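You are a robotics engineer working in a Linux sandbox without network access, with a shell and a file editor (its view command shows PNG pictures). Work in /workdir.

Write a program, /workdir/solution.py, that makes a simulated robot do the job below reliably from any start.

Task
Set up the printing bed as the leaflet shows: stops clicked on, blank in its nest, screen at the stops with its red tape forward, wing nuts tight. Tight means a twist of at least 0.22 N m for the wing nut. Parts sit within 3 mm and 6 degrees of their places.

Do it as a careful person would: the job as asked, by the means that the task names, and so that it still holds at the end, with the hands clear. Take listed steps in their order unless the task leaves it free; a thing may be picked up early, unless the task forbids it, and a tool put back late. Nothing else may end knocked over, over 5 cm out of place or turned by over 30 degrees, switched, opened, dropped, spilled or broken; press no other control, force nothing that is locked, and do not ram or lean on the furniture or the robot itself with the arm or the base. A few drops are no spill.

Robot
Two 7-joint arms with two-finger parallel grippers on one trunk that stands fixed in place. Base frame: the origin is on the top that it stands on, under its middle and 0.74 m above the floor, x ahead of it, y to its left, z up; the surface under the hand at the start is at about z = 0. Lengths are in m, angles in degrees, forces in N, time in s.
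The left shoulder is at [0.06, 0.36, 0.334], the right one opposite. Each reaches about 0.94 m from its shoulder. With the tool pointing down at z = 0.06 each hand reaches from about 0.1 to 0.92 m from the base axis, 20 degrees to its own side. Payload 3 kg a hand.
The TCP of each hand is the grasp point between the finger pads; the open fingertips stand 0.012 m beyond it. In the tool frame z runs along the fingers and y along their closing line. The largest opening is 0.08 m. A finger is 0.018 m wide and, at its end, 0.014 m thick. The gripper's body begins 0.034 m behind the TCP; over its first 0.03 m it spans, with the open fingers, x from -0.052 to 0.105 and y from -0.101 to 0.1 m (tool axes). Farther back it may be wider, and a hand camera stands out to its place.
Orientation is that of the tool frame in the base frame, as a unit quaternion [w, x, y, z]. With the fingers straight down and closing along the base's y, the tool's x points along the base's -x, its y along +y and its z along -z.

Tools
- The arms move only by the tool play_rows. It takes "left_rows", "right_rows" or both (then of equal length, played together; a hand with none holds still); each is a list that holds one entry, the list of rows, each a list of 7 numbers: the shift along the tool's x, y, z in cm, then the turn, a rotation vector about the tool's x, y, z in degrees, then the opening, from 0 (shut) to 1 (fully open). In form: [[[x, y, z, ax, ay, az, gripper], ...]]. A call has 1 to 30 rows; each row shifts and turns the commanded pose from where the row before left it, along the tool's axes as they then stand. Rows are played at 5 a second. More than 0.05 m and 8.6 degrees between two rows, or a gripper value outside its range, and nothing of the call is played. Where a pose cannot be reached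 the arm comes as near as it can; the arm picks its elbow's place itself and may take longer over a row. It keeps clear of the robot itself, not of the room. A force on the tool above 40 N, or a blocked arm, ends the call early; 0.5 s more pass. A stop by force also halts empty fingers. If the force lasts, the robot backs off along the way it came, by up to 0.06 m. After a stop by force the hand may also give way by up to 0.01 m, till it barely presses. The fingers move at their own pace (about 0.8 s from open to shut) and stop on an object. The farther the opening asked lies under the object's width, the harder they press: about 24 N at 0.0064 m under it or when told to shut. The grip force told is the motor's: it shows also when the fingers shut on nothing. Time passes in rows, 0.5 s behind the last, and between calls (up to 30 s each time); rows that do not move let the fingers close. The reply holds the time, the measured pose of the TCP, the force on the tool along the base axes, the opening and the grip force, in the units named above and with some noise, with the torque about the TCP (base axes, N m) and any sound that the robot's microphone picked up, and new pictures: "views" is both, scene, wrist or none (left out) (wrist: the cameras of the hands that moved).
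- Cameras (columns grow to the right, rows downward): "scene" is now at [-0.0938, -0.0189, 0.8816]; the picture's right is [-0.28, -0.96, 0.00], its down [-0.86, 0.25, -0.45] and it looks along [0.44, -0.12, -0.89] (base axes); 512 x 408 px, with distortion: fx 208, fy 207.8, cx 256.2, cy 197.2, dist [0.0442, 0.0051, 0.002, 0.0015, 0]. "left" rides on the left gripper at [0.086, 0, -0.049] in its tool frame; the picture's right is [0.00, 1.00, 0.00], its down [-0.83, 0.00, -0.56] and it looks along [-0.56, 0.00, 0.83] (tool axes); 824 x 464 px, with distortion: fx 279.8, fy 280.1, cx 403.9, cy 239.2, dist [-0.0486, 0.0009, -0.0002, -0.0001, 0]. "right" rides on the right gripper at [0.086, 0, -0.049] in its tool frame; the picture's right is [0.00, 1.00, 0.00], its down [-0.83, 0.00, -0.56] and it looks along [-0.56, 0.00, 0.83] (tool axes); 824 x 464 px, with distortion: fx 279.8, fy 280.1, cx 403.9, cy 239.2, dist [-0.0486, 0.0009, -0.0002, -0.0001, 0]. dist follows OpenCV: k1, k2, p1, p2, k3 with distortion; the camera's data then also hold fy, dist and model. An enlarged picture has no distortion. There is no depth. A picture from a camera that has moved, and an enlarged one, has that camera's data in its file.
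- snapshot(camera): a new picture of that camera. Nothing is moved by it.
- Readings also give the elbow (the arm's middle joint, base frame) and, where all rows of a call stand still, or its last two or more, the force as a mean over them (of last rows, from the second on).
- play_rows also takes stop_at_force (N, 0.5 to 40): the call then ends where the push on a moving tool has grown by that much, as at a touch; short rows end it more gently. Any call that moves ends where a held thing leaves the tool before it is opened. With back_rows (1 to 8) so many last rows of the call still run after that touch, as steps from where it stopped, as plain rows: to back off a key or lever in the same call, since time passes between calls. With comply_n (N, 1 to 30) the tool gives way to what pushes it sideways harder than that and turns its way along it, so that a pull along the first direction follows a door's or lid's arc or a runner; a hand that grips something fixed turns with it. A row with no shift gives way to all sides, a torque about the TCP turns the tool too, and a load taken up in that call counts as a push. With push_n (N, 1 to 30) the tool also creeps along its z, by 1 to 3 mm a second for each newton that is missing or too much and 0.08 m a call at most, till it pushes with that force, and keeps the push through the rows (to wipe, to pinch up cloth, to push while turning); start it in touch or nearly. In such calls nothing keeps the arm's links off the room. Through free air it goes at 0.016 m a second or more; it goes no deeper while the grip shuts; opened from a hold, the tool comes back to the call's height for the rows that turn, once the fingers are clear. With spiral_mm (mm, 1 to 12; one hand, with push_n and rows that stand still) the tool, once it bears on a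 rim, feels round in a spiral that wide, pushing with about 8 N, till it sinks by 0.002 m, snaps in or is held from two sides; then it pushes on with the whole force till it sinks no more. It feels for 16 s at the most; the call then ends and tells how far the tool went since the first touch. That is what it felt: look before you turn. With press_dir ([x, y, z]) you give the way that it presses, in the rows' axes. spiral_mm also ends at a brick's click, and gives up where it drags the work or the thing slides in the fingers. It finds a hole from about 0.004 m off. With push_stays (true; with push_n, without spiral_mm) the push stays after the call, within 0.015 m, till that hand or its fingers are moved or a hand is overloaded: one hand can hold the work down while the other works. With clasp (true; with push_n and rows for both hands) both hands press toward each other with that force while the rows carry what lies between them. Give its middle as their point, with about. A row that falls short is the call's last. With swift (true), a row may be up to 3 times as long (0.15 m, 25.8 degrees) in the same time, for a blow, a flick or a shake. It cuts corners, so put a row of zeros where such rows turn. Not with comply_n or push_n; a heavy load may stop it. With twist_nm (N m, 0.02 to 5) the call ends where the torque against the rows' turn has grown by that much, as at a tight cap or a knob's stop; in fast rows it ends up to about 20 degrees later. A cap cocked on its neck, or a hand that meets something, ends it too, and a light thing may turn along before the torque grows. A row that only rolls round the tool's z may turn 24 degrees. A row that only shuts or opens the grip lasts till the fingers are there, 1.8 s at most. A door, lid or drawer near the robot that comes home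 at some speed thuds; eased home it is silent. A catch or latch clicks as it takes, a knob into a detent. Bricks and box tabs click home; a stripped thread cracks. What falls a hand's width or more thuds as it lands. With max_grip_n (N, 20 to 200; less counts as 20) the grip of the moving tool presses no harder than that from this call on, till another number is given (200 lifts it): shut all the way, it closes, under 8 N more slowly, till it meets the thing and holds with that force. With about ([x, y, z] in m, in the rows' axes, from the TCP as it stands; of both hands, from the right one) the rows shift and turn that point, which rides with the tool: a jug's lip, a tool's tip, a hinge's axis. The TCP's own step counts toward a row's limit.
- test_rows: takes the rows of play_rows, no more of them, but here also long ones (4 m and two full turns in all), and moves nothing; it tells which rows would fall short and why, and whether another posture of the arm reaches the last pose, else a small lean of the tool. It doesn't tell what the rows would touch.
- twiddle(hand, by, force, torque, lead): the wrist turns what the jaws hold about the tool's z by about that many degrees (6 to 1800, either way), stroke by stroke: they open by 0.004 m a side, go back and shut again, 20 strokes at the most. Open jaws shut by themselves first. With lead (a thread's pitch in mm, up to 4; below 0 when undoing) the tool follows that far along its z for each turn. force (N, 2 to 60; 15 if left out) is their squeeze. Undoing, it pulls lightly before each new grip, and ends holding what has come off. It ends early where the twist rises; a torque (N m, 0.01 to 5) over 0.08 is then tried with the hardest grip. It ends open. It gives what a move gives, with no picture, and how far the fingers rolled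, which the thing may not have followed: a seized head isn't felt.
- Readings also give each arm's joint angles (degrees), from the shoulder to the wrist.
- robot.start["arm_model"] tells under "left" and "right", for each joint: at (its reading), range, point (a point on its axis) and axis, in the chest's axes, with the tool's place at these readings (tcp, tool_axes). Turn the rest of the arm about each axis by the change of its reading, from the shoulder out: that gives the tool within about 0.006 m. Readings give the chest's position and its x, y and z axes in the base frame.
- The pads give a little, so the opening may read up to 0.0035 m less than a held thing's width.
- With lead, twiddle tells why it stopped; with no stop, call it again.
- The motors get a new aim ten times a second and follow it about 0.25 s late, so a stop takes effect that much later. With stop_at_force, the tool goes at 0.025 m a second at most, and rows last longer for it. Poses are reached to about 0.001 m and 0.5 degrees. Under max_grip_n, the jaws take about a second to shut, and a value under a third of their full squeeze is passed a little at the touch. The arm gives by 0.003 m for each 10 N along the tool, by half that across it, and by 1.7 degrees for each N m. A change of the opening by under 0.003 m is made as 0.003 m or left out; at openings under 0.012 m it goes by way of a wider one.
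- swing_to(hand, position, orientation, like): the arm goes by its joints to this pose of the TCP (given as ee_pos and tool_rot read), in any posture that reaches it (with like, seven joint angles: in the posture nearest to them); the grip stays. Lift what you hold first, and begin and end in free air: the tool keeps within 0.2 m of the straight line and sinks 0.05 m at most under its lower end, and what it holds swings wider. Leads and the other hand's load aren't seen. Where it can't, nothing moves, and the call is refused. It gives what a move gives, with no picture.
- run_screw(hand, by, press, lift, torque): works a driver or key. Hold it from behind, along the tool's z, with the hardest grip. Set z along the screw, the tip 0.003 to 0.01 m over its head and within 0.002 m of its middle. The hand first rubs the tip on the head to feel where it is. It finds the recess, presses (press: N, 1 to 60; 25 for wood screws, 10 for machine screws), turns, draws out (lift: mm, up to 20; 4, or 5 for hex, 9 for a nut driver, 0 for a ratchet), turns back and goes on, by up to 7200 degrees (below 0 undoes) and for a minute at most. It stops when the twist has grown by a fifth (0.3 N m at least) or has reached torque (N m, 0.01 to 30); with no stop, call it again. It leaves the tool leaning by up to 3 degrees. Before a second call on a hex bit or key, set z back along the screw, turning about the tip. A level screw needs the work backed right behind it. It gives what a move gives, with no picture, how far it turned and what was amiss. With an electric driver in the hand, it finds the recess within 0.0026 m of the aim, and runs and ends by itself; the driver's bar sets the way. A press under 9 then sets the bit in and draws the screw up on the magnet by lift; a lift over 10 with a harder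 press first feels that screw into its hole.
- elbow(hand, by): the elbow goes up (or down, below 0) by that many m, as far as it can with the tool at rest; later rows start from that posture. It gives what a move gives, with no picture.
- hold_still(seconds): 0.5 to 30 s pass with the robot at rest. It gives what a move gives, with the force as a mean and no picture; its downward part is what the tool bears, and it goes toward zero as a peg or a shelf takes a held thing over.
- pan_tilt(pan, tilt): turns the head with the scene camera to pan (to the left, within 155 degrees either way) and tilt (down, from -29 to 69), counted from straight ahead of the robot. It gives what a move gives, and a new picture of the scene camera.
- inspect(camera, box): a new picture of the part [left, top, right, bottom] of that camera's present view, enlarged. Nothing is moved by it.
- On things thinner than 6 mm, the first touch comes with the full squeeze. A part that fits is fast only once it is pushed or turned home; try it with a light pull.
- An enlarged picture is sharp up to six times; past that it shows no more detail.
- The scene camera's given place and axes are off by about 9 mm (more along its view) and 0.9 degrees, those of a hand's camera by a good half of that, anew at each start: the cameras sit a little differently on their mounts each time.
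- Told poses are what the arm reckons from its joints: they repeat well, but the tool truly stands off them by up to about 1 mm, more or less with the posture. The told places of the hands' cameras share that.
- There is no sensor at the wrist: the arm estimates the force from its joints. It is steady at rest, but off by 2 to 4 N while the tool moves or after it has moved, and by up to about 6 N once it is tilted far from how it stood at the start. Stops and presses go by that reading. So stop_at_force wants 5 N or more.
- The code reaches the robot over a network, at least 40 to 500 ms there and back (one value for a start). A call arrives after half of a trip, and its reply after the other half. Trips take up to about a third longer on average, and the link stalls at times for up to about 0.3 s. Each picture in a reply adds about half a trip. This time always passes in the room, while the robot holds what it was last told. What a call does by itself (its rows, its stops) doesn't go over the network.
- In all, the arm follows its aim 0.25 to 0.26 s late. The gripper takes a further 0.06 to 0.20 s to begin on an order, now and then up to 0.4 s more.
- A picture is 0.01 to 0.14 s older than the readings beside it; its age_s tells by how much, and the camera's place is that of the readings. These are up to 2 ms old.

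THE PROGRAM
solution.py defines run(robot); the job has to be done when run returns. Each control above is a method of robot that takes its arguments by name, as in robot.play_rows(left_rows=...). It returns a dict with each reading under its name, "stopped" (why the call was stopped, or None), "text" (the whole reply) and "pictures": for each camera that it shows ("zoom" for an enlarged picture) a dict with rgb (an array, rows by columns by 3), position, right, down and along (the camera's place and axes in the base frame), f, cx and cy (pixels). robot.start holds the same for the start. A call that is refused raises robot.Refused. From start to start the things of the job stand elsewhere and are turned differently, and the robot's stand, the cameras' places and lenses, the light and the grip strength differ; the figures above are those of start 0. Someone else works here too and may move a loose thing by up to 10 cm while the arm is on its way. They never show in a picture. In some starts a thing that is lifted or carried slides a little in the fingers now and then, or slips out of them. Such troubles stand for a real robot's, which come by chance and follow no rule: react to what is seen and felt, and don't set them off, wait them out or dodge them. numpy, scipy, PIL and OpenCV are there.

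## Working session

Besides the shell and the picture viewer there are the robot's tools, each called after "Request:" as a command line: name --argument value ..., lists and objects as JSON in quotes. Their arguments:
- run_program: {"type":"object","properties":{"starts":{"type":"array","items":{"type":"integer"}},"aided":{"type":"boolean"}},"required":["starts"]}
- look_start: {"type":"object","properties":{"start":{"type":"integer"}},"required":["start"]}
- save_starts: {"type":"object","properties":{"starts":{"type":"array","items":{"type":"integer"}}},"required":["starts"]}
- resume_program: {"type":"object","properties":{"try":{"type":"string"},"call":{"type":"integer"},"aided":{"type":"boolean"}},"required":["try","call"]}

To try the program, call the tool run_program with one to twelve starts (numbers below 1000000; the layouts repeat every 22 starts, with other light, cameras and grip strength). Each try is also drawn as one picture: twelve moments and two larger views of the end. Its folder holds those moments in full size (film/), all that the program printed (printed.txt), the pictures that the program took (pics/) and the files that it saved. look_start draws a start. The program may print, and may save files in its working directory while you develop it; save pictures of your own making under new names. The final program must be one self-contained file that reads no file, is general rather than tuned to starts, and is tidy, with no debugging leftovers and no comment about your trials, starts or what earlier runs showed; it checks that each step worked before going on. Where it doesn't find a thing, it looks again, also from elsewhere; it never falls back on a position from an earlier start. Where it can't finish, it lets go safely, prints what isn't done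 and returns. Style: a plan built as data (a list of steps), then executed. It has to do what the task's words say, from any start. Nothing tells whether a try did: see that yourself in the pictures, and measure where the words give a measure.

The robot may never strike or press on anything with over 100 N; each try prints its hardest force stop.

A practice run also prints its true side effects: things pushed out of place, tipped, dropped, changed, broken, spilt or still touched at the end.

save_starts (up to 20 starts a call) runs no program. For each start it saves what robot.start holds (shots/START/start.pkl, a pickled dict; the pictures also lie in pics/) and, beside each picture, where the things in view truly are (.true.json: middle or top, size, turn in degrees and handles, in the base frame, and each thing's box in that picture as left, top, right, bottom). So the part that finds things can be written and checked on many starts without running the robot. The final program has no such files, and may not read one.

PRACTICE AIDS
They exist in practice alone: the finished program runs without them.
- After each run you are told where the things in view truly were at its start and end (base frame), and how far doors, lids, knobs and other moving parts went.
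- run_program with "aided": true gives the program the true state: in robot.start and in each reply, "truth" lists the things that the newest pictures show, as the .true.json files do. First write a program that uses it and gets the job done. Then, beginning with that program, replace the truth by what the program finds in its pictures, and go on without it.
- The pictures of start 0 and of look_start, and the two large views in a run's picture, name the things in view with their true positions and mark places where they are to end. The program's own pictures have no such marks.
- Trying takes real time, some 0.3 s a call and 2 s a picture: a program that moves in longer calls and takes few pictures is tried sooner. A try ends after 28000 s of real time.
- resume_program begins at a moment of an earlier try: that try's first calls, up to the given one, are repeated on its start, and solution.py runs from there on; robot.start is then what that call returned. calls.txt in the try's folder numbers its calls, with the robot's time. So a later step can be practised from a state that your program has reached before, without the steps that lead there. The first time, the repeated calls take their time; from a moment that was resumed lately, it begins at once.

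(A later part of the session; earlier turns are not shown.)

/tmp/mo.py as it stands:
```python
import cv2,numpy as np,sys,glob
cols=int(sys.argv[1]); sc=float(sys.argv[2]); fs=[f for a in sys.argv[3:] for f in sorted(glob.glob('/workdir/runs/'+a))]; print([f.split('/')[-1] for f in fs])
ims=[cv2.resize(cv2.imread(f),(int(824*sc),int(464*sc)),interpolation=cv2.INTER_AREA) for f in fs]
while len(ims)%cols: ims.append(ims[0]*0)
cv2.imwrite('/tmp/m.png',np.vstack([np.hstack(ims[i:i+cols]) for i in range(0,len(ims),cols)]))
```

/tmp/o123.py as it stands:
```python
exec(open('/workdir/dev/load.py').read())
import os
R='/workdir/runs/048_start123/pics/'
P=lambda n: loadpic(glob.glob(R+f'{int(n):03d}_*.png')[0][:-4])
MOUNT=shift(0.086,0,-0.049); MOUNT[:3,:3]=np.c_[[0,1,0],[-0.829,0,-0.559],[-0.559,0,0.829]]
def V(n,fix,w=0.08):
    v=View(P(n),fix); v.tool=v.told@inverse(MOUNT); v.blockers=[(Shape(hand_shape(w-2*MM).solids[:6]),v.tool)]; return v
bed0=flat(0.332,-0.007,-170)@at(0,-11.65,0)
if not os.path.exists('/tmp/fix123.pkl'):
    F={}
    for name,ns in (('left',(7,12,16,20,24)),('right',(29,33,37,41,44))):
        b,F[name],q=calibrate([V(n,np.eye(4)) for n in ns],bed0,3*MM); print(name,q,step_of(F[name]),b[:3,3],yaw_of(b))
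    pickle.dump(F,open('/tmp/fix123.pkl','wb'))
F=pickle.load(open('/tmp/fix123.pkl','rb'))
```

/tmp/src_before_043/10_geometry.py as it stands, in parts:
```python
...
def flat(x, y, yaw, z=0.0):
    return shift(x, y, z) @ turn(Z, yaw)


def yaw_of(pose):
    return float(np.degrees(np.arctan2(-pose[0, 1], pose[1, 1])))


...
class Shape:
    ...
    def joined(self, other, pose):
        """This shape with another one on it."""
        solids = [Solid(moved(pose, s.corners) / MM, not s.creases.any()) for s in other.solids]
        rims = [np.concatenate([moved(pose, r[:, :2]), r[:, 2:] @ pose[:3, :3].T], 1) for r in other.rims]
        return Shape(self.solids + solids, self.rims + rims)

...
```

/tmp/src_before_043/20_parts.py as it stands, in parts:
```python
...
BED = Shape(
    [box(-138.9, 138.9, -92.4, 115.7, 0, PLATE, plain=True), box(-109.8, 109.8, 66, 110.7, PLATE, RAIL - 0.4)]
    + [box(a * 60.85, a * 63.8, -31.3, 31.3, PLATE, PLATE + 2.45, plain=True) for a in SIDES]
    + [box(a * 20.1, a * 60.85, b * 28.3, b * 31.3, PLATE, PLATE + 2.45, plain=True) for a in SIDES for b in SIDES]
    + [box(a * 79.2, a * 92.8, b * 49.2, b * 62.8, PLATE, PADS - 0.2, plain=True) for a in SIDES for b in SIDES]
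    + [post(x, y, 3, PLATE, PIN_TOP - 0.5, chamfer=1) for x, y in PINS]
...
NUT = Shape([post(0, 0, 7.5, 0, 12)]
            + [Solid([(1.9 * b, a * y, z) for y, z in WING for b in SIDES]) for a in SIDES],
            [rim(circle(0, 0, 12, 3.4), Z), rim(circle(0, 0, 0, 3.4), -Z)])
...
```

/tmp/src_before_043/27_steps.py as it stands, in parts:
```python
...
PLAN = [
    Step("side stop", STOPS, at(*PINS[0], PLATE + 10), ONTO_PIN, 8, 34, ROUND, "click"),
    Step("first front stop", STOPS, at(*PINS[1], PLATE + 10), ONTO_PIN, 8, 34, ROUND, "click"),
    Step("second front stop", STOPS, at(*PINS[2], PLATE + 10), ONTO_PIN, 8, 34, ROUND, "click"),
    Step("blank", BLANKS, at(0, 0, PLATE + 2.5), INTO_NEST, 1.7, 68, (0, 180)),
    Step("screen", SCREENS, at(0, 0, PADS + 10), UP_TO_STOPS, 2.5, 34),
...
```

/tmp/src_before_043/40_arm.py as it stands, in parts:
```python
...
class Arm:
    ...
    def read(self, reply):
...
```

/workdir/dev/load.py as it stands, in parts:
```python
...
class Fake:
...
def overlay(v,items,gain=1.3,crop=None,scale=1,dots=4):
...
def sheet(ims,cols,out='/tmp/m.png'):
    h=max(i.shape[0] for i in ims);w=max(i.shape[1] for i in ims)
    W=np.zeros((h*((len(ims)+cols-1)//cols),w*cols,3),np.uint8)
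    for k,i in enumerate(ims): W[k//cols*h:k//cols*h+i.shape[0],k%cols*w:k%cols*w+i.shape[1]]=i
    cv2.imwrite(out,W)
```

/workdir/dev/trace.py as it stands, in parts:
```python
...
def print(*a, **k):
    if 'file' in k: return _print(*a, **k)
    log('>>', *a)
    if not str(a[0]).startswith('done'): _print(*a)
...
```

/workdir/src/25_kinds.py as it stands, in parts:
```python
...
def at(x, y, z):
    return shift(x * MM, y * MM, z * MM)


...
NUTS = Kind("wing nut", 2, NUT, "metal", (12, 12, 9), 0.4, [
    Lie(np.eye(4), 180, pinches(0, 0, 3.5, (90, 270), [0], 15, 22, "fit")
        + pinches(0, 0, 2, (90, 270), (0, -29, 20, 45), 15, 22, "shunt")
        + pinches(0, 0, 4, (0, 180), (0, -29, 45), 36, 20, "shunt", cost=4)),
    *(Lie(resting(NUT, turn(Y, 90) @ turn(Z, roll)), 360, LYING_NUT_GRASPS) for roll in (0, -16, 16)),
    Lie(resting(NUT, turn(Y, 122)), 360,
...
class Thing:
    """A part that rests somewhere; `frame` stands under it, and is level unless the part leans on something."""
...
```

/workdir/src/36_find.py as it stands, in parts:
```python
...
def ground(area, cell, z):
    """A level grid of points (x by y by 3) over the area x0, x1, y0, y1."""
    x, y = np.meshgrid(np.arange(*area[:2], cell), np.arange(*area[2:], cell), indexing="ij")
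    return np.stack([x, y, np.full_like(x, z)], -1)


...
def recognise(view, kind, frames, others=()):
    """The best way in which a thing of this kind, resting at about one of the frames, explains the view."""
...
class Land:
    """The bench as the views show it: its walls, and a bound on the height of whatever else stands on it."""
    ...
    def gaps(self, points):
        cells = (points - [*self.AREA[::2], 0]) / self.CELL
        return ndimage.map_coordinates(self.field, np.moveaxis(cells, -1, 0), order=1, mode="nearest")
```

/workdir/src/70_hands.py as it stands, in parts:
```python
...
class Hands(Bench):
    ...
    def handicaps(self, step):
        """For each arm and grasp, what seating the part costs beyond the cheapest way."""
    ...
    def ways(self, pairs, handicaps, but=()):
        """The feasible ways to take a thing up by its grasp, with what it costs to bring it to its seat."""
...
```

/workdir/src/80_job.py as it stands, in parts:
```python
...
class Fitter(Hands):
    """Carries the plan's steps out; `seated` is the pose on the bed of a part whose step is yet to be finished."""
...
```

```bash
cd /workdir && cat runs/048_start123/printed.txt | head -70; python3 /tmp/mo.py 2 1.0 '048_start123/pics/662_*.png' '048_start123/pics/672_*.png' '048_start123/pics/752_*.png' '048_start123/pics/813_*.png'; cat src/30_view.py
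```

```text
done: side stop
done: first front stop
done: second front stop
done: blank
done: screen
done: first strap
done: second strap
done: first wing nut
second wing nut: the right hand has lost its hold
second wing nut: the wing nut lies otherwise than it seemed
second wing nut: the wing nut lies otherwise than it seemed
second wing nut: the wing nut lies otherwise than it seemed
second wing nut: the wing nut lies otherwise than it seemed
second wing nut: the wing nut is not where it was
second wing nut: the wing nut is not where it was
second wing nut: the wing nut is not where it was
second wing nut: the wing nut lies otherwise than it seemed
second wing nut: no hand reaches the wing nut where it seems to lie
second wing nut: the wing nut lies otherwise than it seemed
second wing nut: the wing nut lies otherwise than it seemed
second wing nut: the wing nut is not where it was
second wing nut: the wing nut is not where it was
second wing nut: the wing nut is not where it was
second wing nut: the wing nut lies otherwise than it seemed
second wing nut: no hand reaches the wing nut where it seems to lie
second wing nut: the wing nut lies otherwise than it seemed
second wing nut: the wing nut lies otherwise than it seemed
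second wing nut: the fingers met something on the way to the wing nut
second wing nut: the wing nut lies otherwise than it seemed
second wing nut: the fingers did not close on the wing nut as they should
second wing nut: the wing nut lies otherwise than it seemed
second wing nut: the wing nut is caught on the bed
second wing nut: the wing nut is caught on the bed
second wing nut: the wing nut is caught on the bed
second wing nut: the wing nut is caught on the bed
second wing nut: the wing nut is caught on the bed
second wing nut: the wing nut is caught on the bed
second wing nut: the wing nut is caught on the bed
second wing nut: the wing nut is caught on the bed
second wing nut: the wing nut is caught on the bed
second wing nut: the wing nut is caught on the bed
second wing nut: the wing nut is caught on the bed
second wing nut: the wing nut is caught on the bed
second wing nut: the wing nut is caught on the bed
second wing nut: the wing nut is caught on the bed
second wing nut: the wing nut is caught on the bed
second wing nut: the wing nut is caught on the bed
second wing nut: the wing nut is caught on the bed
second wing nut: the wing nut is caught on the bed
stopping: too many setbacks with the second wing nut
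not done: second wing nut
['662_right.png', '672_left.png', '752_right.png', '813_right.png']


# ---------------------------------------------------------------- pictures and edge fitting

def told_pose(picture):
    u, _, v = np.linalg.svd(np.c_[picture["right"], picture["down"], picture["along"]])
    pose = shift(*picture["position"])
    pose[:3, :3] = u @ v
    return pose


class View:
    """A picture with its camera. `fix` is the camera's true seat in its told frame."""

    def __init__(self, picture, fix=np.eye(4), blockers=()):
        self.rgb = cv2.GaussianBlur(np.asarray(picture["rgb"], np.float32), (0, 0), 0.8)
        self.size = np.array(self.rgb.shape[1::-1])
        self.told, self.fix = told_pose(picture), fix
        self.focal = np.array([picture["f"], picture.get("fy", picture["f"])])
        self.centre = np.array([picture["cx"], picture["cy"]]) - 0.5
        self.bend = np.asarray(picture.get("dist", np.zeros(5)), float)
        self.blockers = list(blockers)

    @property
    def pose(self):
        return self.told @ self.fix

    def pixels(self, local):
        """Pixels of points in the camera's frame; far off for what it cannot see."""
        depth = np.maximum(local[..., 2], 1e-6)
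        x, y = local[..., 0] / depth, local[..., 1] / depth
        r2 = np.minimum(x * x + y * y, 5.0)
        k1, k2, p1, p2, k3 = self.bend
        gain = 1 + r2 * (k1 + r2 * (k2 + r2 * k3))
        bent = np.stack([x * gain + 2 * p1 * x * y + p2 * (r2 + 2 * x * x),
                         y * gain + 2 * p2 * x * y + p1 * (r2 + 2 * y * y)], -1)
        return np.where(r2[..., None] < 5.0, bent * self.focal + self.centre, -1e4)

    def project(self, points):
        return self.pixels(moved(inverse(self.pose), points))

    def inside(self, pixels, margin=2):
        return ((pixels >= margin) & (pixels <= self.size - 1 - margin)).all(-1)

    def blocked(self, points, bodies):
        hidden = np.zeros(len(points), bool)
        for shape, pose in bodies:
            back = inverse(pose)
            hidden |= shape.hides(moved(back, points), moved(back, self.pose[:3, 3]))
        return hidden

    def colours(self, pixels):
        grid = pixels.reshape(len(pixels), -1, 2).astype(np.float32)
        taken = cv2.remap(self.rgb, grid, None, cv2.INTER_LINEAR, borderMode=cv2.BORDER_REPLICATE)
        return taken.reshape(*pixels.shape[:-1], 3)

    def scale(self, points):
        """Pixels per metre at these points."""
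        return self.focal[0] / np.maximum(moved(inverse(self.pose), points)[..., 2], 0.03)


class Edges:
    """Where a shape's edges should show in a view, and where they do show."""

    STEP = 0.5

    def __init__(self, view, shape, pose, reach, others=()):
        self.view = view
        scale = view.scale(pose[:3, 3])
        self.grain = max(1.0, scale * 0.2 * MM)
        points, along = shape.outline(moved(inverse(pose), view.pose[:3, 3]), 4 / scale)
        pixels = view.project(moved(pose, points))
        nearness = np.maximum(view.scale(moved(pose, points)) / scale, 1)
        reach = np.clip(reach * scale * nearness, 2.0, 40.0)[:, None]
        keep = view.inside(pixels, reach + 2)
        keep[keep] = ~view.blocked(moved(pose, points[keep]), view.blockers)
        self.possible = keep.sum()
        keep[keep] = ~view.blocked(moved(pose, points[keep]), others)
        self.points, self.nearness, pixels = points[keep], nearness[keep], pixels[keep]
        tangent = view.project(moved(pose, self.points + along[keep] * 1e-4)) - pixels
        tangent /= np.linalg.norm(tangent, axis=1, keepdims=True) + 1e-12
        self.normal = tangent[:, ::-1] * [1, -1]
        self.found, self.strength, self.off = pixels, np.zeros(len(pixels)), np.zeros(len(pixels))
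        if len(pixels):
            self.search(pixels, tangent, reach[keep])

    def search(self, pixels, tangent, reach):
        span = np.arange(-reach.max() - 1.5, reach.max() + 1.51, self.STEP)
        line = pixels[:, None] + span[:, None] * self.normal[:, None]
        profile = sum(self.view.colours(line + k * tangent[:, None]) for k in (-1.5, 0, 1.5)) / 3
        slope = np.linalg.norm(profile[:, 4:] - profile[:, :-4], axis=2)
        level = profile.mean((1, 2))[:, None] + 30
        slope, span = slope / level, span[2:-2]
        peak = (slope[:, 1:-1] >= np.maximum(slope[:, :-2], slope[:, 2:])) & (np.abs(span[1:-1]) < reach + 0.1)
        merit = peak * np.sqrt(slope[:, 1:-1]) * np.exp(-0.5 * (span[1:-1] / (0.7 * reach)) ** 2)
        best, row = merit.argmax(1) + 1, np.arange(len(pixels))
        before, top, after = slope[row, best - 1], slope[row, best], slope[row, best + 1]
        fine = np.clip(0.5 * (before - after) / (before - 2 * top + after - 1e-9), -0.5, 0.5)
        self.off = span[best] + fine * self.STEP
        self.found = pixels + self.off[:, None] * self.normal
        self.strength = np.clip((top - 0.04) / 0.16, 0, 1) * (merit.max(1) > 0)

    def misses(self, pose, fix=None):
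        camera = self.view.pose if fix is None else self.view.told @ fix
        pixels = self.view.pixels(moved(inverse(camera) @ pose, self.points))
        return ((pixels - self.found) * self.normal).sum(1)


def robust_step(misses, strength, start, spread, width):
    """Least squares that ignores outliers and keeps each unknown within about its spread."""
    free = np.flatnonzero(spread > 0)
    values = start.copy()
    base = misses(values)
    probes = np.eye(len(values))[free] * 1e-5
    slopes = np.stack([(misses(values + p) - base) / 1e-5 for p in probes], 1)
    step = np.zeros(len(free))
    for loosen in (3, 2, 1, 1, 1):
        weight = strength / (1 + ((base + slopes @ step) / (width * loosen)) ** 2) ** 2 / 4
        normal = slopes.T @ (slopes * weight[:, None]) + np.diag(spread[free] ** -2.0)
        step = -np.linalg.solve(normal, slopes.T @ (weight * base) + start[free] / spread[free] ** 2)
    values[free] += step
    return values
```

View /tmp/m.png

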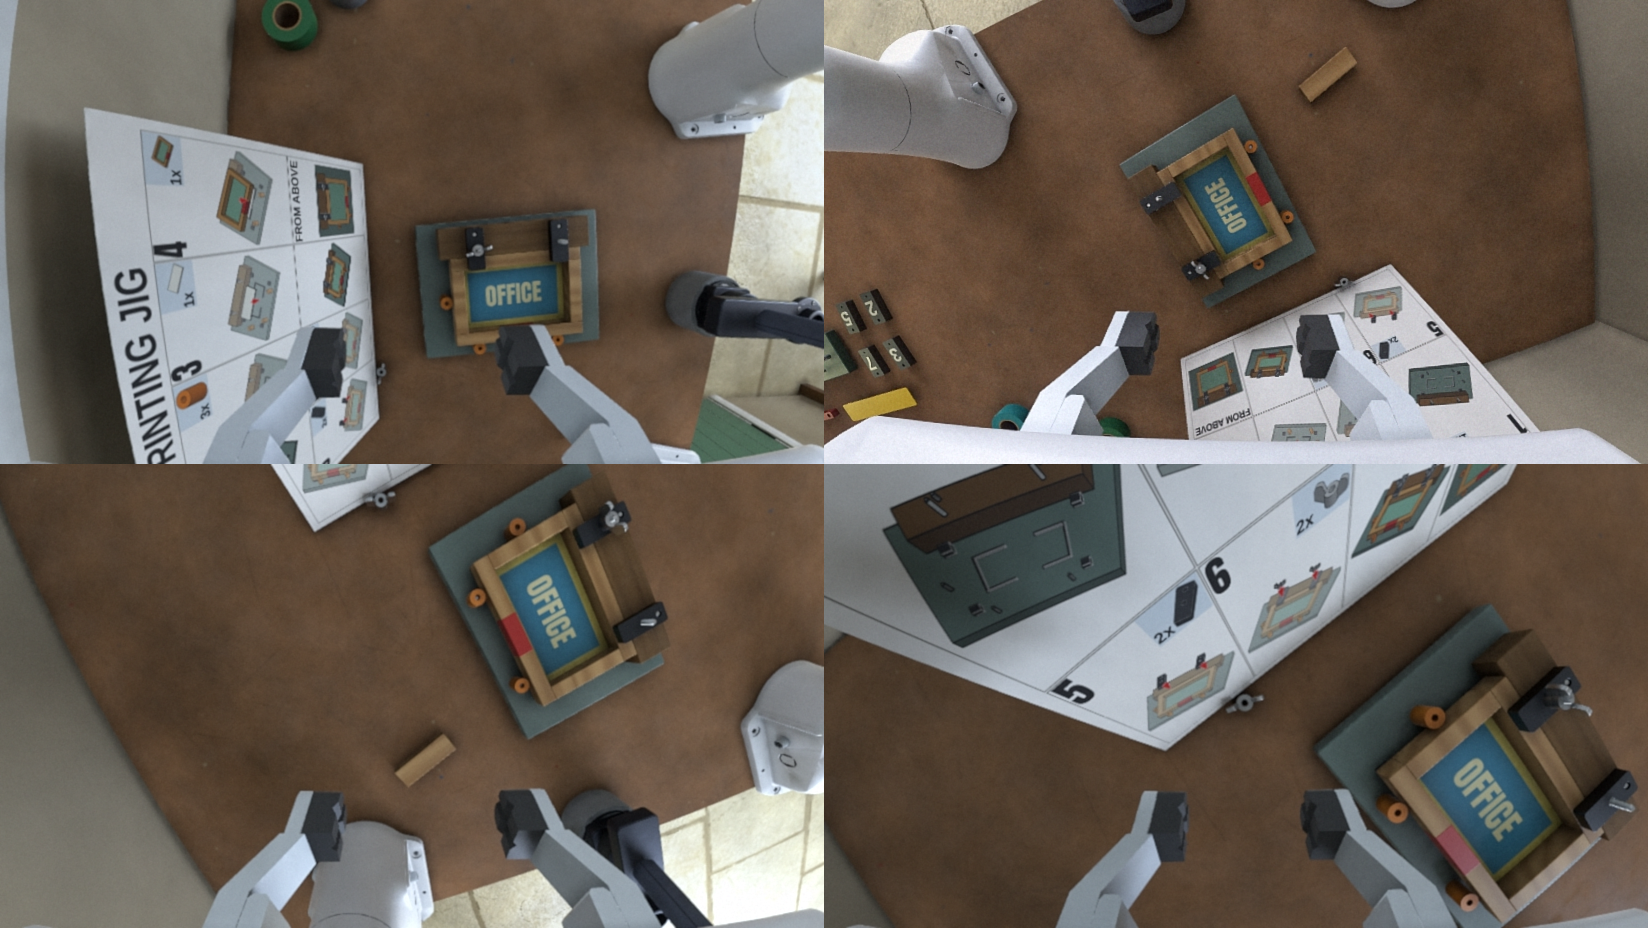

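```bash
cd /workdir && cat dev/load.py; ls dev shots | head -80; cat src/40_arm.py | sed -n 1,140p; ls runs/048_start123 | head; grep -n -i "leaflet\|nut" runs/048_start123/*.txt | grep -v printed | head -20
```

```text
import glob,pickle,json,time,sys
for _f in sorted(glob.glob('/workdir/src/[0-8]*.py')): exec(compile(open(_f).read(),_f,'exec'))
np.set_printoptions(precision=3,suppress=True,linewidth=200)
class Fake:
    Refused=KeyError
    def __init__(s,n): s.start=pickle.load(open(f'/workdir/shots/{n}/start.pkl','rb'))
def truth(n):
    th={}
    for c in ['scene','left','right']:
        for t in json.load(open(f'/workdir/shots/{n}/pics/000_{c}.true.json'))['things']: th[(t['name'],tuple(t['centre']))]=t
    return list(th.values())
def surveys():
    out={}
    for f in sorted(glob.glob('/workdir/runs/01[01]_start*/survey.pkl')):
        out[int(f.split('start')[1].split('/')[0])]=pickle.load(open(f,'rb'))
    return dict(sorted(out.items()))
def things_of(S):
    th={}
    for s in S:
        T=s[3] if isinstance(s[3],list) else s[3]['things']
        for t in T: th[(t['name'],tuple(t['centre']))]=t
    return list(th.values())
from PIL import Image
def loadpic(f):
    d=json.load(open(f+'.json')); d['rgb']=np.array(Image.open(f+'.png').convert('RGB')); return d
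def overlay(v,items,gain=1.3,crop=None,scale=1,dots=4):
    im=np.clip(v.rgb*gain,0,255).astype(np.uint8)[...,::-1].copy()
    if scale!=1: im=cv2.resize(im,None,fx=scale,fy=scale,interpolation=cv2.INTER_CUBIC)
    cols=[(0,255,255),(0,255,0),(255,0,255),(255,255,0),(0,0,255)]
    allu=[]
    for k,(shape,pose) in enumerate(items):
        pts,_=shape.outline(moved(inverse(pose),v.pose[:3,3]),dots/v.scale(pose[:3,3])/scale)
        u=(v.project(moved(pose,pts))+0.5)*scale-0.5; u=u[(np.abs(u)<4000).all(1)]; allu.append(u)
        for q in u: cv2.circle(im,tuple((q*16).astype(int).tolist()),9,cols[k%5],-1,cv2.LINE_AA,4)
    if crop:
        c=np.vstack(allu).mean(0).astype(int); im=cv2.copyMakeBorder(im,crop,crop,crop,crop,cv2.BORDER_CONSTANT)
        c=np.clip(c,0,np.array(im.shape[1::-1])-2*crop); im=im[c[1]:c[1]+2*crop,c[0]:c[0]+2*crop]
    return im
def sheet(ims,cols,out='/tmp/m.png'):
    h=max(i.shape[0] for i in ims);w=max(i.shape[1] for i in ims)
    W=np.zeros((h*((len(ims)+cols-1)//cols),w*cols,3),np.uint8)
    for k,i in enumerate(ims): W[k//cols*h:k//cols*h+i.shape[0],k%cols*w:k%cols*w+i.shape[1]]=i
    cv2.imwrite(out,W)
dev:
col.py
debug.py
devlib.py
load.py
meas.py
meas2.py
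resume.py
skip50.py
t_cal.py
t_drop.py
t_find.py
t_fit.py
t_job.py
t_land.py
t_map.py
t_plan.py
t_probe.py
t_reach.py
t_rec.py
t_tape.py
tight.py
tight2.py
trace.py
x1.py
x10.py
x11.py
x2.py
x3.py
x4.py
x5.py
x6.py
x7.py
x8.py
x9.py
x_turn.py

shots:
0
1
10
11
12
13
14
15
16
17
18
19
2
20
21
3
4
5
6
7
8
9


# ---------------------------------------------------------------- the arms

class Trouble(Exception):
    """Something did not go as planned; the step is to be taken up afresh."""


class GiveUp(Exception):
    """The job cannot be finished."""


class Chain:
    """An arm's kinematics, for many postures at once."""

    def __init__(self, model, chest):
        self.zero = np.radians(model["at"])
        self.low, self.high = np.radians(model["range"]).T
        self.points = moved(chest, model["point"])
        self.axes = np.array(model["axis"]) @ chest[:3, :3].T
        self.axes /= np.linalg.norm(self.axes, axis=1, keepdims=True)
        self.tool = shift(*moved(chest, model["tcp"]))
        self.tool[:3, :3] = Rotation.from_matrix(chest[:3, :3] @ np.array(model["tool_axes"]).T).as_matrix()

    def forward(self, joints):
        pose = np.tile(np.eye(4), (len(joints), 1, 1))
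        points, axes = [], []
        for k, (point, axis) in enumerate(zip(self.points, self.axes)):
            points.append(pose[:, :3, :3] @ point + pose[:, :3, 3])
            axes.append(pose[:, :3, :3] @ axis)
            angle, cross = (joints[:, k] - self.zero[k])[:, None, None], np.cross(np.eye(3), axis)
            link = np.tile(np.eye(4), (len(joints), 1, 1))
            link[:, :3, :3] += np.sin(angle) * cross + (1 - np.cos(angle)) * (cross @ cross)
            link[:, :3, 3] = point - link[:, :3, :3] @ point
            pose = pose @ link
        return pose @ self.tool, np.stack(points, 1), np.stack(axes, 1)

    def solve(self, goals, joints, rounds, pull=0.0):
        """Postures near the given ones that reach the goals, and which of them do."""
        margin = np.radians(3)
        for k in range(rounds + 1):
            tool, points, axes = self.forward(joints)
            twist = Rotation.from_matrix(goals[:, :3, :3] @ tool[:, :3, :3].transpose(0, 2, 1)).as_rotvec()
            error = np.c_[goals[:, :3, 3] - tool[:, :3, 3], 0.3 * twist]
            if k == rounds:
                return joints, np.linalg.norm(error, axis=1) < 1.5 * MM
            rates = np.concatenate([np.cross(axes, tool[:, None, :3, 3] - points), 0.3 * axes], 2)
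            wish = -joints * [0, 0, 1, 0, 1, 0, 0] * pull * (k < rounds - 5)
            error -= np.einsum("nji,nj->ni", rates, wish)
            gains = np.linalg.solve(rates.transpose(0, 2, 1) @ rates + 4e-4 * np.eye(6), error[..., None])
            step = wish + (rates @ gains)[..., 0]
            step *= np.minimum(1, 0.5 / (np.abs(step).max(1, keepdims=True) + 1e-9))
            joints = np.clip(joints + step, self.low + margin, self.high - margin)

    def rolled(self, goals, joints):
        """The postures with the last joint alone turned toward the goals."""
        tool, _, axes = self.forward(joints)
        twist = Rotation.from_matrix(goals[:, :3, :3] @ tool[:, :3, :3].transpose(0, 2, 1)).as_rotvec()
        return joints + (twist * axes[:, 6]).sum(1)[:, None] * np.eye(7)[6]

    def seeds(self, goals):
        """Postures to begin from for each goal: elbow up or out to either side, wrist wound either way or flipped."""
        reach = goals[:, :3, 3] - 0.2 * goals[:, :3, 2] - self.points[0]
        heading = np.degrees(np.arctan2(reach[:, 1], reach[:, 0])) * self.axes[0, 2]
        arms = [[-0.7 * swivel, lean, swivel, 135, 0.5 * swivel, 55]
                for swivel, lean in ((0, 0), (-35, 0), (35, 0), (-75, 30), (75, 30), (-75, -50), (75, -50))]
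        arms += [[-40 * side, 0, 65 * side, 160, 150 * side, -20] for side in SIDES]
        kinds = np.array([[*joints, roll] for joints in arms for roll in (-150, -45, 60)])
        return np.radians(kinds + heading[:, None, None] * np.eye(7)[0])

    def strain(self, joints):
        """A cost for joints near their ends, for twisted links and for a tightly folded elbow."""
        room = np.minimum(joints - self.low, self.high - joints)
        twisted = 0.25 * (joints[:, [2, 4]] ** 2).sum(1) + 4 * (np.abs(joints[:, 4]) > np.radians(105))
        folded = 2 * np.exp((np.degrees(joints[:, 3]) - 160) / 5)
        return 3 * np.exp(-room / np.radians(8)).sum(1) + twisted + folded

    def balls(self, joints):
        """Centres and radii of balls that cover the arm: the first seven its pedestal."""
        tool, points, axes = self.forward(joints)
        shoulder, upper, elbow, wrist, flange = (points[:, k] for k in (0, 2, 3, 4, 6))
        fore = axes[:, 4] * np.sign(((wrist - elbow) * axes[:, 4]).sum(1))[:, None]
        along = tool[:, :3, 2]
        balls = [(shoulder - [0, 0, drop], r) for drop, r in ((0.3, 0.08), (0.23, 0.07), (0.15, 0.065), (0.07, 0.07))]
        balls += [(shoulder + axes[:, 1] * side, 0.065) for side in (-0.065, 0, 0.065)]
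        balls += [(shoulder + (upper - shoulder) * k, 0.062) for k in (0.35, 0.65, 0.95)]
        balls += [(elbow + axes[:, 3] * side, 0.065) for side in (-0.05, 0.05)]
        balls += [(wrist - fore * back, 0.068) for back in (0.3, 0.2, 0.1)]
        balls += [(wrist, 0.075), (flange - along * 0.13, 0.055), (flange - along * 0.04, 0.06)]
        return np.stack([b for b, _ in balls], 1), np.array([r for _, r in balls])


class Arm:
    """`pose` is where the tool was last read, `aim` where it was last sent."""

    def __init__(self, robot, name):
        start = robot.start
        self.robot, self.name, self.heard = robot, name, ""
        chest = shift(*start["chest position"])
        chest[:3, :3] = np.array(start["chest axes"]).T
        self.chain = Chain(start["arm_model"][name], chest)
        self.read(start)
        self.aim, self.opening = self.pose, self.width
        self.lens = start["pictures"][name]
        self.mount, self.fix = inverse(self.pose) @ told_pose(self.lens), np.eye(4)
        self.home = tool_at((0.38, self.chain.points[0, 1], 0.6), 0, 20)
        seed = self.chain.seeds(self.home[None])[:, 1]
        self.home_joints = self.chain.solve(self.home[None], seed, 40, pull=0.05)[0][0]

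    def read(self, reply):
        w, x, y, z = reply[f"{self.name}_tool_rot"]
        self.pose = shift(*reply[f"{self.name}_ee_pos"])
        self.pose[:3, :3] = Rotation.from_quat([x, y, z, w]).as_matrix()
        self.joints = np.radians(reply[f"{self.name}_joint angles"])
        self.width = reply[f"{self.name}_gripper_width"]
        self.force, self.twist = np.array(reply[f"{self.name}_wrist_force"]), reply[f"{self.name}_wrist_torque"][2]
        self.heard += "".join(line for line in reply["text"].splitlines() if line.startswith("heard"))
        return reply

    def row(self, step=np.eye(4), opening=None):
        values = step_of(step)
        opening = self.opening if opening is None else opening
        return [*(values[:3] * 100).tolist(), *np.degrees(values[3:]).tolist(), float(np.clip(opening / 0.08, 0, 1))]

    def line(self, start, goal, stride=0.04, degrees=8.0):
        """Rows that lead straight from one pose to another."""
        distance, angle = apart(start, goal)
        count = max(1, int(np.ceil(max(distance / stride, angle / degrees))))
        whole = step_of(inverse(start) @ goal)
        poses = [nudge(whole * k / count) for k in range(count + 1)]
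        return [self.row(inverse(a) @ b) for a, b in zip(poses, poses[1:])]

    def roll(self, degrees, lead=0.0):
        """Rows that turn the tool about its z, and follow a thread with this lead."""
        count = int(abs(degrees) / 22) + 1
        return [self.row(shift(z=lead * degrees / 360 / count) @ turn(Z, degrees / count))] * count

    def follow(self, reply, aim):
        """Takes in the reply to a move toward this aim."""
        self.read(reply)
calls.txt
film
film.png
pics
printed.txt
solution.py
```

```bash
cd /workdir && sed -n 140,260p src/40_arm.py; cat src/35_fit.py; cat dev/debug.py dev/trace.py; sed -n 595,660p runs/048_start123/calls.txt | cut -c1-160
```

```text
        self.read(reply)
        self.aim = self.pose if reply["stopped"] else aim
        if "left the tool" in (reply["stopped"] or ""):
            raise Trouble(f"the {self.name} hand has lost its hold")
        return reply

    def play(self, rows, **options):
        for k in range(0, len(rows), 30):
            aim = self.aim
            for row in rows[k:k + 30]:
                aim = aim @ nudge(np.r_[np.array(row[:3]) / 100, np.radians(row[3:6])])
            reply = self.robot.play_rows(**{f"{self.name}_rows": [rows[k:k + 30]]}, views="none", **options)
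            if self.follow(reply, aim)["stopped"]:
                break
        return reply

    def move(self, goal, stride=0.04, **options):
        return self.play(self.line(self.aim, goal, stride), **options)

    def creep(self, goal, **options):
        """A short move that allows for how far the tool stands off its aim."""
        return self.move(goal @ inverse(self.pose) @ self.aim, 0.01, **options)

    def reach(self, goal, stride=0.04):
        """A move that has to arrive."""
        self.move(goal, stride)
        distance, angle = apart(self.pose, goal)
        if distance > 4 * MM or angle > 3:
            self.aim = self.pose
            raise Trouble(f"the {self.name} hand was held up")

    def ease(self, goal):
        """A move in small steps that ends where the tool falls behind; returns whether it got there."""
        way = (goal - self.aim)[:3, 3]
        way /= np.linalg.norm(way) + 1e-9
        for row in self.line(self.aim, goal, 2 * MM):
            if self.play([row])["stopped"] or (self.aim - self.pose)[:3, 3] @ way > 2 * MM:
                return False
        return True

    def skim(self, height):
        """Sinks toward this height, and lifts off again whatever the fingertips have come to bear on."""
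        bias = (self.aim - self.pose)[2, 3]
        self.move(raised(self.aim, height - self.pose[2, 3]), 0.6 * MM)
        self.move(raised(self.aim, (self.pose - self.aim)[2, 3] + bias + 0.5 * MM))

    def feel(self):
        """Feels round for the way down under a part that bears on a rim, and pushes the part in lightly."""
        self.play([self.row()] * 2, push_n=8, spiral_mm=3, press_dir=(-self.aim[2, :3]).tolist())
        self.aim = self.pose

    def let_go(self, opening):
        """Takes any push or pull off the part, then opens the jaws."""
        self.move(raised(self.aim, (self.pose - self.aim)[2, 3]), 2 * MM)
        self.grip(opening)

    def grip(self, opening):
        self.opening = opening
        return self.play([self.row()] * 2)

    def rest(self, seconds=0.5):
        return self.read(self.robot.hold_still(seconds=seconds))

    def reaches(self, poses):
        rows = [self.row(inverse(a) @ b) for a, b in zip([self.aim, *poses], poses)]
        return "short" not in self.robot.test_rows(**{f"{self.name}_rows": [rows]})["text"]

    def swing(self, goal, joints):
        """One swing by the joints; returns whether the robot took it on."""
        x, y, z, w = Rotation.from_matrix(goal[:3, :3]).as_quat().tolist()
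        try:
            reply = self.robot.swing_to(hand=self.name, position=goal[:3, 3].tolist(), orientation=[w, x, y, z],
                                        like=np.degrees(joints).tolist())
        except self.robot.Refused:
            return False
        if self.follow(reply, goal)["stopped"]:
            raise Trouble(f"the {self.name} arm was stopped on its way")
        return True

    def glide(self, start, end, goal=None):
        """Goes from one posture to another, in swings so short that the robot picks no way round of its own."""
        tools = self.chain.forward(np.linspace(start, end, 13))[0]
        goal, points = tools[-1] if goal is None else goal, tools[:, :3, 3]
        stray = np.linalg.norm(points - np.linspace(points[0], points[-1], 13), axis=1).max()
        sink = points[[0, -1], 2].min() - points[:, 2].min()
        if stray < 0.15 and sink < 0.04 and self.swing(goal, end):
            return
        if np.abs(end - start).max() < np.radians(20):
            return self.reach(goal)
        self.glide(start, (start + end) / 2)
        self.glide((start + end) / 2, end, goal)

    def facing(self, point, distance, yaw, pitch):
        """The tool's pose in which the camera looks at the point from about this distance."""
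        tool = tool_at((0, 0, 0), yaw, pitch)
        camera = tool @ self.mount
        tool = shift(*point - distance * camera[:3, 2] - camera[:3, 3]) @ tool
        return raised(tool, max(0, 0.17 - tool[2, 3]))

    def view(self, picture):
        """The picture with the tool's pose at its taking; the fingers hide what is behind them."""
        view = View(picture, self.fix)
        view.tool = view.told @ inverse(self.mount)
        view.blockers = [(Shape(hand_shape(max(self.width - 2 * MM, 0)).solids[:6]), view.tool)]
        return view

    def look(self):
        return self.view(self.robot.snapshot(camera=self.name)["pictures"][self.name])

    def look_at(self, points):
        """An enlarged picture of these points."""
        lens = View(self.lens)
        pixels = lens.pixels(moved(inverse(self.pose @ self.mount @ self.fix), points))
        low, high = np.clip(pixels.min(0) - 10, 0, lens.size), np.clip(pixels.max(0) + 10, 0, lens.size)
        span = max(*((high - low) / lens.size), 1 / 5) * lens.size
        if span[0] > 0.8 * lens.size[0]:
            return self.look()
        corner = np.clip((low + high - span) / 2, 0, lens.size - span)
        frame = np.r_[corner, corner + span].astype(int).tolist()
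        return self.view(self.robot.inspect(camera=self.name, box=frame)["pictures"]["zoom"])


ON_BENCH = np.array([0.02, 0.02, 0, 0, 0, 0.5])


class Fit:
    """A shape's pose, drawn to the edges in some views. It may move about `frame` by `spread`.

    `quality` tells how well its edges show, and `bared` the share of them that the others leave in sight.
    """

    def __init__(self, views, shape, pose, spread=ON_BENCH, reaches=(5, 3, 1.5, 0.8), frame=None, others=()):
        frame = shift(*pose[:3, 3]) if frame is None else frame
        within, values = inverse(frame) @ pose, np.zeros(6)
        self.pose, self.quality, self.bared = pose, 0.0, 0.0
        for reach in reaches:
            edges = [Edges(view, shape, self.pose, reach * MM, others) for view in views]
            strength = np.concatenate([e.strength for e in edges])
            if len(strength) < 8:
                return

            def misses(step):
                return np.concatenate([e.misses(frame @ nudge(step) @ within) / e.grain for e in edges])

            width = max(0.8, 0.6 * reach) * np.concatenate([e.nearness for e in edges])
            values = robust_step(misses, strength, values, spread, width)
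            self.pose = frame @ nudge(values) @ within
        self.bared = len(strength) / sum(e.possible for e in edges)
        self.quality = float(np.mean(strength * np.exp(-0.5 * (misses(values) / 0.8) ** 2)))


def calibrate(views, bed, doubt):
    """The bed's pose and the camera's true seat that together explain views from several sides, and how well."""
    spread = np.r_[doubt, doubt, 0.0003, 0.002, 0.002, 5 * doubt, [0.005] * 3, [0.012] * 3]

    def descend(values):
        for reach in (8, 6, 4, 2.5, 1.5, 1, 1):
            for view in views:
                view.fix = nudge(values[6:])
            edges = [Edges(view, BED, bed @ nudge(values[:6]), reach * MM) for view in views]

            def misses(step):
                return np.concatenate([e.misses(bed @ nudge(step[:6]), nudge(step[6:])) for e in edges])

            strength = np.concatenate([e.strength for e in edges])
            values = robust_step(misses, strength, values, spread, max(0.7, 0.6 * reach))
        return float(np.mean(strength * np.exp(-0.5 * (misses(values) / 0.8) ** 2))), values

    best = descend(np.zeros(12))
    for values in np.random.default_rng(0).normal(0, 1, (16, 12)) * np.minimum(spread, 0.03) * 0.5:
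        if best[0] < 0.66:
            best = max(best, descend(values + best[1]), key=operator.itemgetter(0))
    quality, values = max(best, descend(best[1]), key=operator.itemgetter(0))
    return bed @ nudge(values[:6]), nudge(values[6:]), quality


# ---- dev only
import os as _os, pickle as _pickle
np.set_printoptions(precision=2, suppress=True, linewidth=200)
_count = [0]
_names = {id(v): k for k, v in list(globals().items()) if isinstance(v, Shape)}
def _overlay(v, items, gain=1.2):
    im = np.clip(v.rgb * gain, 0, 255).astype(np.uint8)[..., ::-1].copy()
    for k, (shape, pose) in enumerate(items):
        pts, _ = shape.outline(moved(inverse(pose), v.pose[:3, 3]), 5 / v.scale(pose[:3, 3]))
        u = v.project(moved(pose, pts)); u = u[(np.abs(u) < 4000).all(1)]
        for q in u: cv2.circle(im, tuple((q * 16).astype(int).tolist()), 9, [(0, 255, 255), (0, 255, 0), (255, 0, 255)][k % 3], -1, cv2.LINE_AA, 4)
    return im
def show(v, items, name):
    _count[0] += 1
    cv2.imwrite(f"o{_count[0]:03}_{name}.jpg", _overlay(v, items), [cv2.IMWRITE_JPEG_QUALITY, 88])
def ps(pose):
    s = step_of(pose); return f"{s[:3]*1000} {np.degrees(s[3:])}"
def true_things(reply):
    t = reply["truth"]; return t if isinstance(t, list) else t["things"]


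# ---- dev only: tracing
import time as _time
_T = {'t': 0.0, 'truth': [], 'n': 0, 'r0': _time.time()}
def log(*a, **k):
    with open('trace.txt', 'a') as f: print(f"[{_T['t']:6.1f} #{_T['n']}]", *a, **k, file=f)
_print = print
def print(*a, **k):
    if 'file' in k: return _print(*a, **k)
    log('>>', *a)
    if not str(a[0]).startswith('done'): _print(*a)
def fr(p): return f"({p[0,3]*1000:.1f},{p[1,3]*1000:.1f},{p[2,3]*1000:.1f} y{yaw_of(p):.1f})"
def tls(p): return fr(p)[:-1] + f" p{np.degrees(np.arcsin(np.clip(-p[2,0],-1,1))):.0f})"
def th(t): return f"{t.kind.name}/{[l is t.lie for l in [*t.kind.lies, STOP_ON_HEAD, STOP_ON_SIDE]].index(True)}{fr(t.frame)} q{t.quality:.2f}" + (f" lean{angle_between(t.frame[:3,2], Z):.0f}" if t.frame[2,2] < 0.9999 else '')
_NAMES = {'stop':'register stop','blank':'sign blank','screen':'printing screen','strap':'clamp strap','wing nut':'wing nut','bed':'printing bed'}
def tru(name=None):
    return [(t['name'][-6:], [round(c*1000) for c in t['centre']], round(t['yaw']), round(t.get('tilt',0))) for t in _T['truth'] if t['name'] == _NAMES.get(name) or name is None and t['name'] in _NAMES.values()]
class Spy:
    def __init__(s, r): s.r = r; s.start = r.start; s.Refused = r.Refused
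    def __getattr__(s, k):
        f = getattr(s.r, k)
        def call(**kw):
            _T['n'] += 1
            try: rep = f(**kw)
            except s.r.Refused as e:
                log('REFUSED', k, str(e)[:250]); raise
            _T['t'] = rep.get('time_s', _T['t'])
            if rep.get('truth'): _T['truth'] = true_things(rep)
            if rep.get('stopped'): log('  stopped', k, rep['stopped'][:130])
            if 'since the first' in rep['text']: log('  ', [l for l in rep['text'].split('\n') if 'since the first' in l][0][:120])
            if k == 'test_rows' and 'short' in rep['text']: log('  test', rep['text'][:250])
            elif k != 'test_rows':
                for l in rep['text'].split('\n'):
                    if l.startswith('heard') or 'short' in l: log('  ', l[:200])
            return rep
        return call
def after(cls, name, fn, before=None):
    orig = getattr(cls, name)
    def w(*a, **k):
        if before: before(*a, **k)
        r = orig(*a, **k); fn(r, *a, **k); return r
    setattr(cls, name, w)
def nop(*a, **k): pass
_fits = []
_fi = Fit.__init__
def _fit_init(s, views, shape, pose, *a, **k):
    _fi(s, views, shape, pose, *a, **k); s.views, s.shape, s.start = views, shape, pose; _fits.append(s); del _fits[:-60]
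Fit.__init__ = _fit_init
def lastfit(shape, pose=None):
    c = [f for f in _fits if f.shape is shape and (pose is None or f.pose is pose)]
    return c[-1] if c else None
_lv = [None]
after(Arm, 'view', lambda r, a, p: _lv.__setitem__(0, r))
after(Arm, 'swing', lambda r, a, g, j: log(' swing', a.name, r, tls(g), np.degrees(a.joints).round().astype(int), 'off plan', np.degrees(np.abs(a.joints - j).max()).round()))
after(Bench, 'find_bed', lambda r, b: log('bed', fr(b.bed)))
after(Bench, 'learn_camera', lambda r, b, a: log('camera', a.name, a in b.skilled, ps(a.fix), fr(b.bed)))
_cal = calibrate
def calibrate(v, b, d):
    r = _cal(v, b, d); log(' calibrate', len(v), round(r[2], 2), ps(r[0])); return r
_mk = []
_marking = marking
def marking(*a):
    r = _marking(*a); _mk.append(round(r, 2)); return r
_rec = recognise
def recognise(view, kind, frames, others=()):
    r = _rec(view, kind, frames, others); log('  recognise', th(r), _mk[-2:] if kind is STRAPS or kind is SCREENS else ''); show(view, [(kind.shape, r.pose)], f'rec{r.quality*100:.0f}'); return r
def _surveyed(r, b):
    log('survey', *[th(t) for t in b.loose], sep='\n    ')
after(Bench, 'survey', _surveyed)
def _located(r, b, a, t, closely):
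    log('  located', th(r), tru(t.kind.name))
    if closely: show(_lv[0], [(r.kind.shape, r.pose)], 'pick')
after(Hands, 'locate', _located)
def _take0(b, a, t, g, j): log('TAKE', a.name, th(t), g.use, 'tool', tls(t.frame @ g.tool))
after(Hands, 'take', nop, _take0)
after(Hands, 'drag', lambda r, b, t: log('DRAGGED', *[th(x) for x in b.spares(t.kind)], tru(t.kind.name)), lambda b, t: log('DRAG', th(t)))
_ways = Hands.ways
def _w(b, things, *a, **k):
    r = _ways(b, things, *a, **k)
    if k.get('but'): log(' ways', th(k['but'][0]), len(things), {f"{x.name[0]}{u}": round(min([w.cost for w in r if w.arm is x and w.grasp.use == u] + [np.inf]), 1) for x in b.skilled for u in ('fit', 'right', 'shunt') if any(w.arm is x and w.grasp.use == u and np.isfinite(w.cost) for w in r)})
    return r
Hands.ways = _w
after(Arm, 'grip', lambda r, a, o: o == 0 and log('  shut', round(a.width * 1000, 1), tls(a.pose), 'F', a.force))
_ml = Hands.mind_load
def _mind(b, view=None):
    load = b.load; p0 = load.pose
    try: return _ml(b, view)
    finally:
        f = lastfit(load.kind.shape)
        if b.load:
            log('  held', f"q{f.quality:.2f} w{load.arm.width*1000:.1f}", ps(load.pose @ inverse(p0)), f"tilt {load.tilt:.1f}")
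            if view is not None or f.quality < 0.5 or apart(load.pose, p0)[0] > 2.5 * MM: show(f.views[0], [(load.kind.shape, f.views[0].tool @ load.pose), (b.built, b.bed)], 'held')
Hands.mind_load = _mind
def _bedfit(r, b, views, *a):
    f = max(_fits[-2:], key=lambda f: f.quality); log('  bed', f"q{f.quality:.2f} b{f.bared:.2f}", fr(f.pose), ps(inverse(f.start) @ f.pose))
    if r is None: show(views[-1], [(b.built, f.pose)], 'nobed')
after(Bench, 'refit_bed', _bedfit)
after(Fitter, 'make_room', lambda r, b: log('ROOM', fr(b.bed), tru('bed')))
after(Fitter, 'place', nop, lambda b, s: log('PLACE', s.name))
after(Hands, 'put_down', lambda r, b, s: log(' put', th(b.loose[-1]), tru(s.kind.name)), lambda b, s: log('PUT DOWN'))
after(Fitter, 'lower', lambda r, b, s, way: log('  lower', r, ps(inverse(way[-1]) @ b.load.arm.pose), 'F', b.load.arm.force, np.degrees(b.load.arm.joints).round().astype(int)))
after(Arm, 'ease', lambda r, a, g: r or log('  ease blocked', ps(inverse(g) @ a.pose), 'F', a.force))
_tw = []
after(Arm, 'play', lambda r, a, rows, **k: _tw.append((a.twist, round(a.width * 1000, 1))))
after(Fitter, 'click', lambda r, b, s: log('  click', b.working.heard))
def _sn(r, b, a, s):
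    f = lastfit(NUT, r); n = f.start; log('  nut', f"q{f.quality:.2f}", fr(inverse(b.bed) @ r), np.degrees(a.joints).round().astype(int), [t for t in tru('wing nut') if t[1][2] > 50])
    if f.quality < 0.45: show(f.views[0], [(NUT, r)], 'nut')
after(Fitter, 'sight_nut', _sn)
after(Fitter, 'turn_nut', lambda r, b, a, s, gently, idle: log('  turn', round(s), gently, r[0], round(r[1]), 'idle', round(idle, 2), 'F', a.force, _tw[-(9 if r[0] else 1):]), lambda *a: _tw.clear())
after(Fitter, 'retrieve', lambda r, b, s: log('RETRIEVED', b.seated is not None, *[th(t) for t in b.spares(s.kind)], tru(s.kind.name)))
_route = route
def route(arm, other, room, end, load):
    r = _route(arm, other, room, end, load)
    if len(r) > 2: log(' route via', *[np.degrees(j).round().astype(int) for j in r[1:-1]])
    return r
_cf = Fitter.confirm
def _confirm(b, s):
    try: return _cf(b, s)
    finally:
        fs = [f for f in _fits if f.shape is s.kind.shape][-len(s.kind.hops):]
        if fs:
            f = fs[0]
            log('  confirm', f"q{f.quality:.2f}", ps(inverse(f.start) @ f.pose), 'rivals', [round(g.quality, 2) for g in fs[1:]], 'mark', _mk[-2:] if s.kind is STRAPS or s.kind is SCREENS else '', tru(s.kind.name)); show(f.views[0], [(s.kind.shape, f.pose)], 'placed')
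Fitter.confirm = _confirm
_ti = Trouble.__init__
def _trouble(s, *a):
    _ti(s, *a); log('TROUBLE', *a, tru())
    if _lv[0] is not None: show(_lv[0], [], 'trouble')
Trouble.__init__ = _trouble
_run = run
def run(robot):
    try: _run(Spy(robot))
    except Exception:
        import traceback; traceback.print_exc(file=__import__('sys').stdout)
    print('END real', round(_time.time() - _T['r0']))
595 731.6 s play_rows
596 731.8 s inspect
597 735.3 s play_rows
598 736.7 s play_rows
599 738.4 s play_rows
600 739.3 s play_rows
601 740.5 s play_rows
602 742.2 s play_rows
603 742.4 s inspect
604 747.7 s swing_to
605 748.4 s swing_to
606 750.1 s hold_still
607 751.6 s play_rows
608 751.7 s snapshot
609 752.1 s inspect
610 756.1 s inspect
611 757.6 s inspect
612 764.0 s inspect
613 765.6 s inspect
614 767.4 s inspect
615 775.1 s swing_to
616 777.5 s swing_to
617 778.7 s hold_still
618 778.9 s snapshot
619 779.2 s inspect
620 780.5 s inspect
621 784.5 s swing_to
622 786.6 s swing_to
623 787.7 s hold_still
624 787.9 s snapshot
625 788.3 s inspect
626 789.6 s inspect
627 790.8 s inspect
628 792.4 s inspect
629 793.8 s inspect
630 797.2 s swing_to
631 799.2 s swing_to
632 800.4 s hold_still
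633 800.5 s snapshot
634 802.9 s swing_to
635 804.9 s swing_to
636 806.9 s swing_to
637 808.1 s hold_still
638 808.2 s snapshot
639 811.5 s swing_to
640 814.1 s swing_to
641 818.4 s swing_to
642 819.9 s swing_to
643 821.0 s hold_still
644 821.4 s snapshot
645 821.7 s inspect
646 825.1 s swing_to
647 829.3 s swing_to
648 832.4 s swing_to
649 834.4 s swing_to
650 836.3 s swing_to
651 837.5 s hold_still
652 837.7 s snapshot
653 837.9 s inspect
654 839.7 s inspect
655 841.4 s inspect
656 843.2 s inspect
657 845.0 s inspect
658 849.2 s swing_to
659 851.1 s swing_to
660 853.9 s swing_to
```

```bash
cd /workdir && cat > /tmp/t3.py <<'E'
exec(open('/tmp/o123.py').read())
ov=[V(49,F['left']),V(62,F['left']),V(67,F['right'])]
land=Land(ov,[(BED,bed0)])
bed=flat(0.333,-0.009,-171)@at(0,-11.65,0)
built=BED
for s in PLAN[:8]: built=built.joined(s.kind.shape,s.seat)
ims=[]
for n in (814,974):
  for h in ('left','right'):
    v=V(n,F[h])
    t=recognise(v,NUTS,[flat(0.522,0.153,0)],[(built,bed)])
    print(n,h,[l is t.lie for l in NUTS.lies].index(True),t.frame[:3,3],yaw_of(t.frame),t.quality)
    ims.append(overlay(v,[(NUT,t.pose)]))
sheet(ims,2)
b=Fitter(Fake(123%22)); b.skilled=list(b.arms); b.bed=bed; b.built=built; b.land=land
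t=recognise(V(814,F['right']),NUTS,[flat(0.522,0.153,0)],[(built,bed)])
b.loose=[t]
h=b.handicaps(PLAN[8])
for g in (Thing.grasps,Thing.snatches):
    w=b.ways([(t,x) for x in g(t)],h,but=[t]); print(len(w), sorted(round(x.cost,1) for x in w)[:5])
pts=ground((0.49,0.57,0.10,0.21),0.01,0.004); print((land.gaps(pts)*1000).round())
E
python3 /tmp/t3.py
```

```text
814 left 5 [0.519 0.15  0.   ] -14.278186051882226 0.37241675966787535
814 right 0 [0.522 0.153 0.   ] -8.151573531000446 0.6250570811221954
974 left 3 [ 0.523  0.153 -0.   ] 154.03788283776433 0.17978494839776113
974 right 0 [0.523 0.153 0.   ] -8.04124081299766 0.5828152327510913
0 []
2 [np.float64(20.5), np.float64(25.2)]
[[43. 43. 43. 43. 43. 38. 34. 33. 33. 33. 33.]
 [33. 33. 33. 33. 33. 29. 25. 23. 23. 23. 23.]
 [23. 23. 23. 23. 23. 21. 15. 13. 13. 13. 13.]
 [13. 13. 13. 13. 13. 13.  7.  3.  3.  3.  3.]
 [ 3.  3.  3.  3.  3.  3.  3. -7. -7. -7. -7.]
 [-7. -7. -7. -7. -7. -7. -7. -7. -7. -7. -7.]
 [-7. -7. -7. -7. -7. -7. -7. -7. -7. -7. -7.]
 [-7. -7. -7. -7. -7. -7. -7. -7. -7. -7. -7.]]
```

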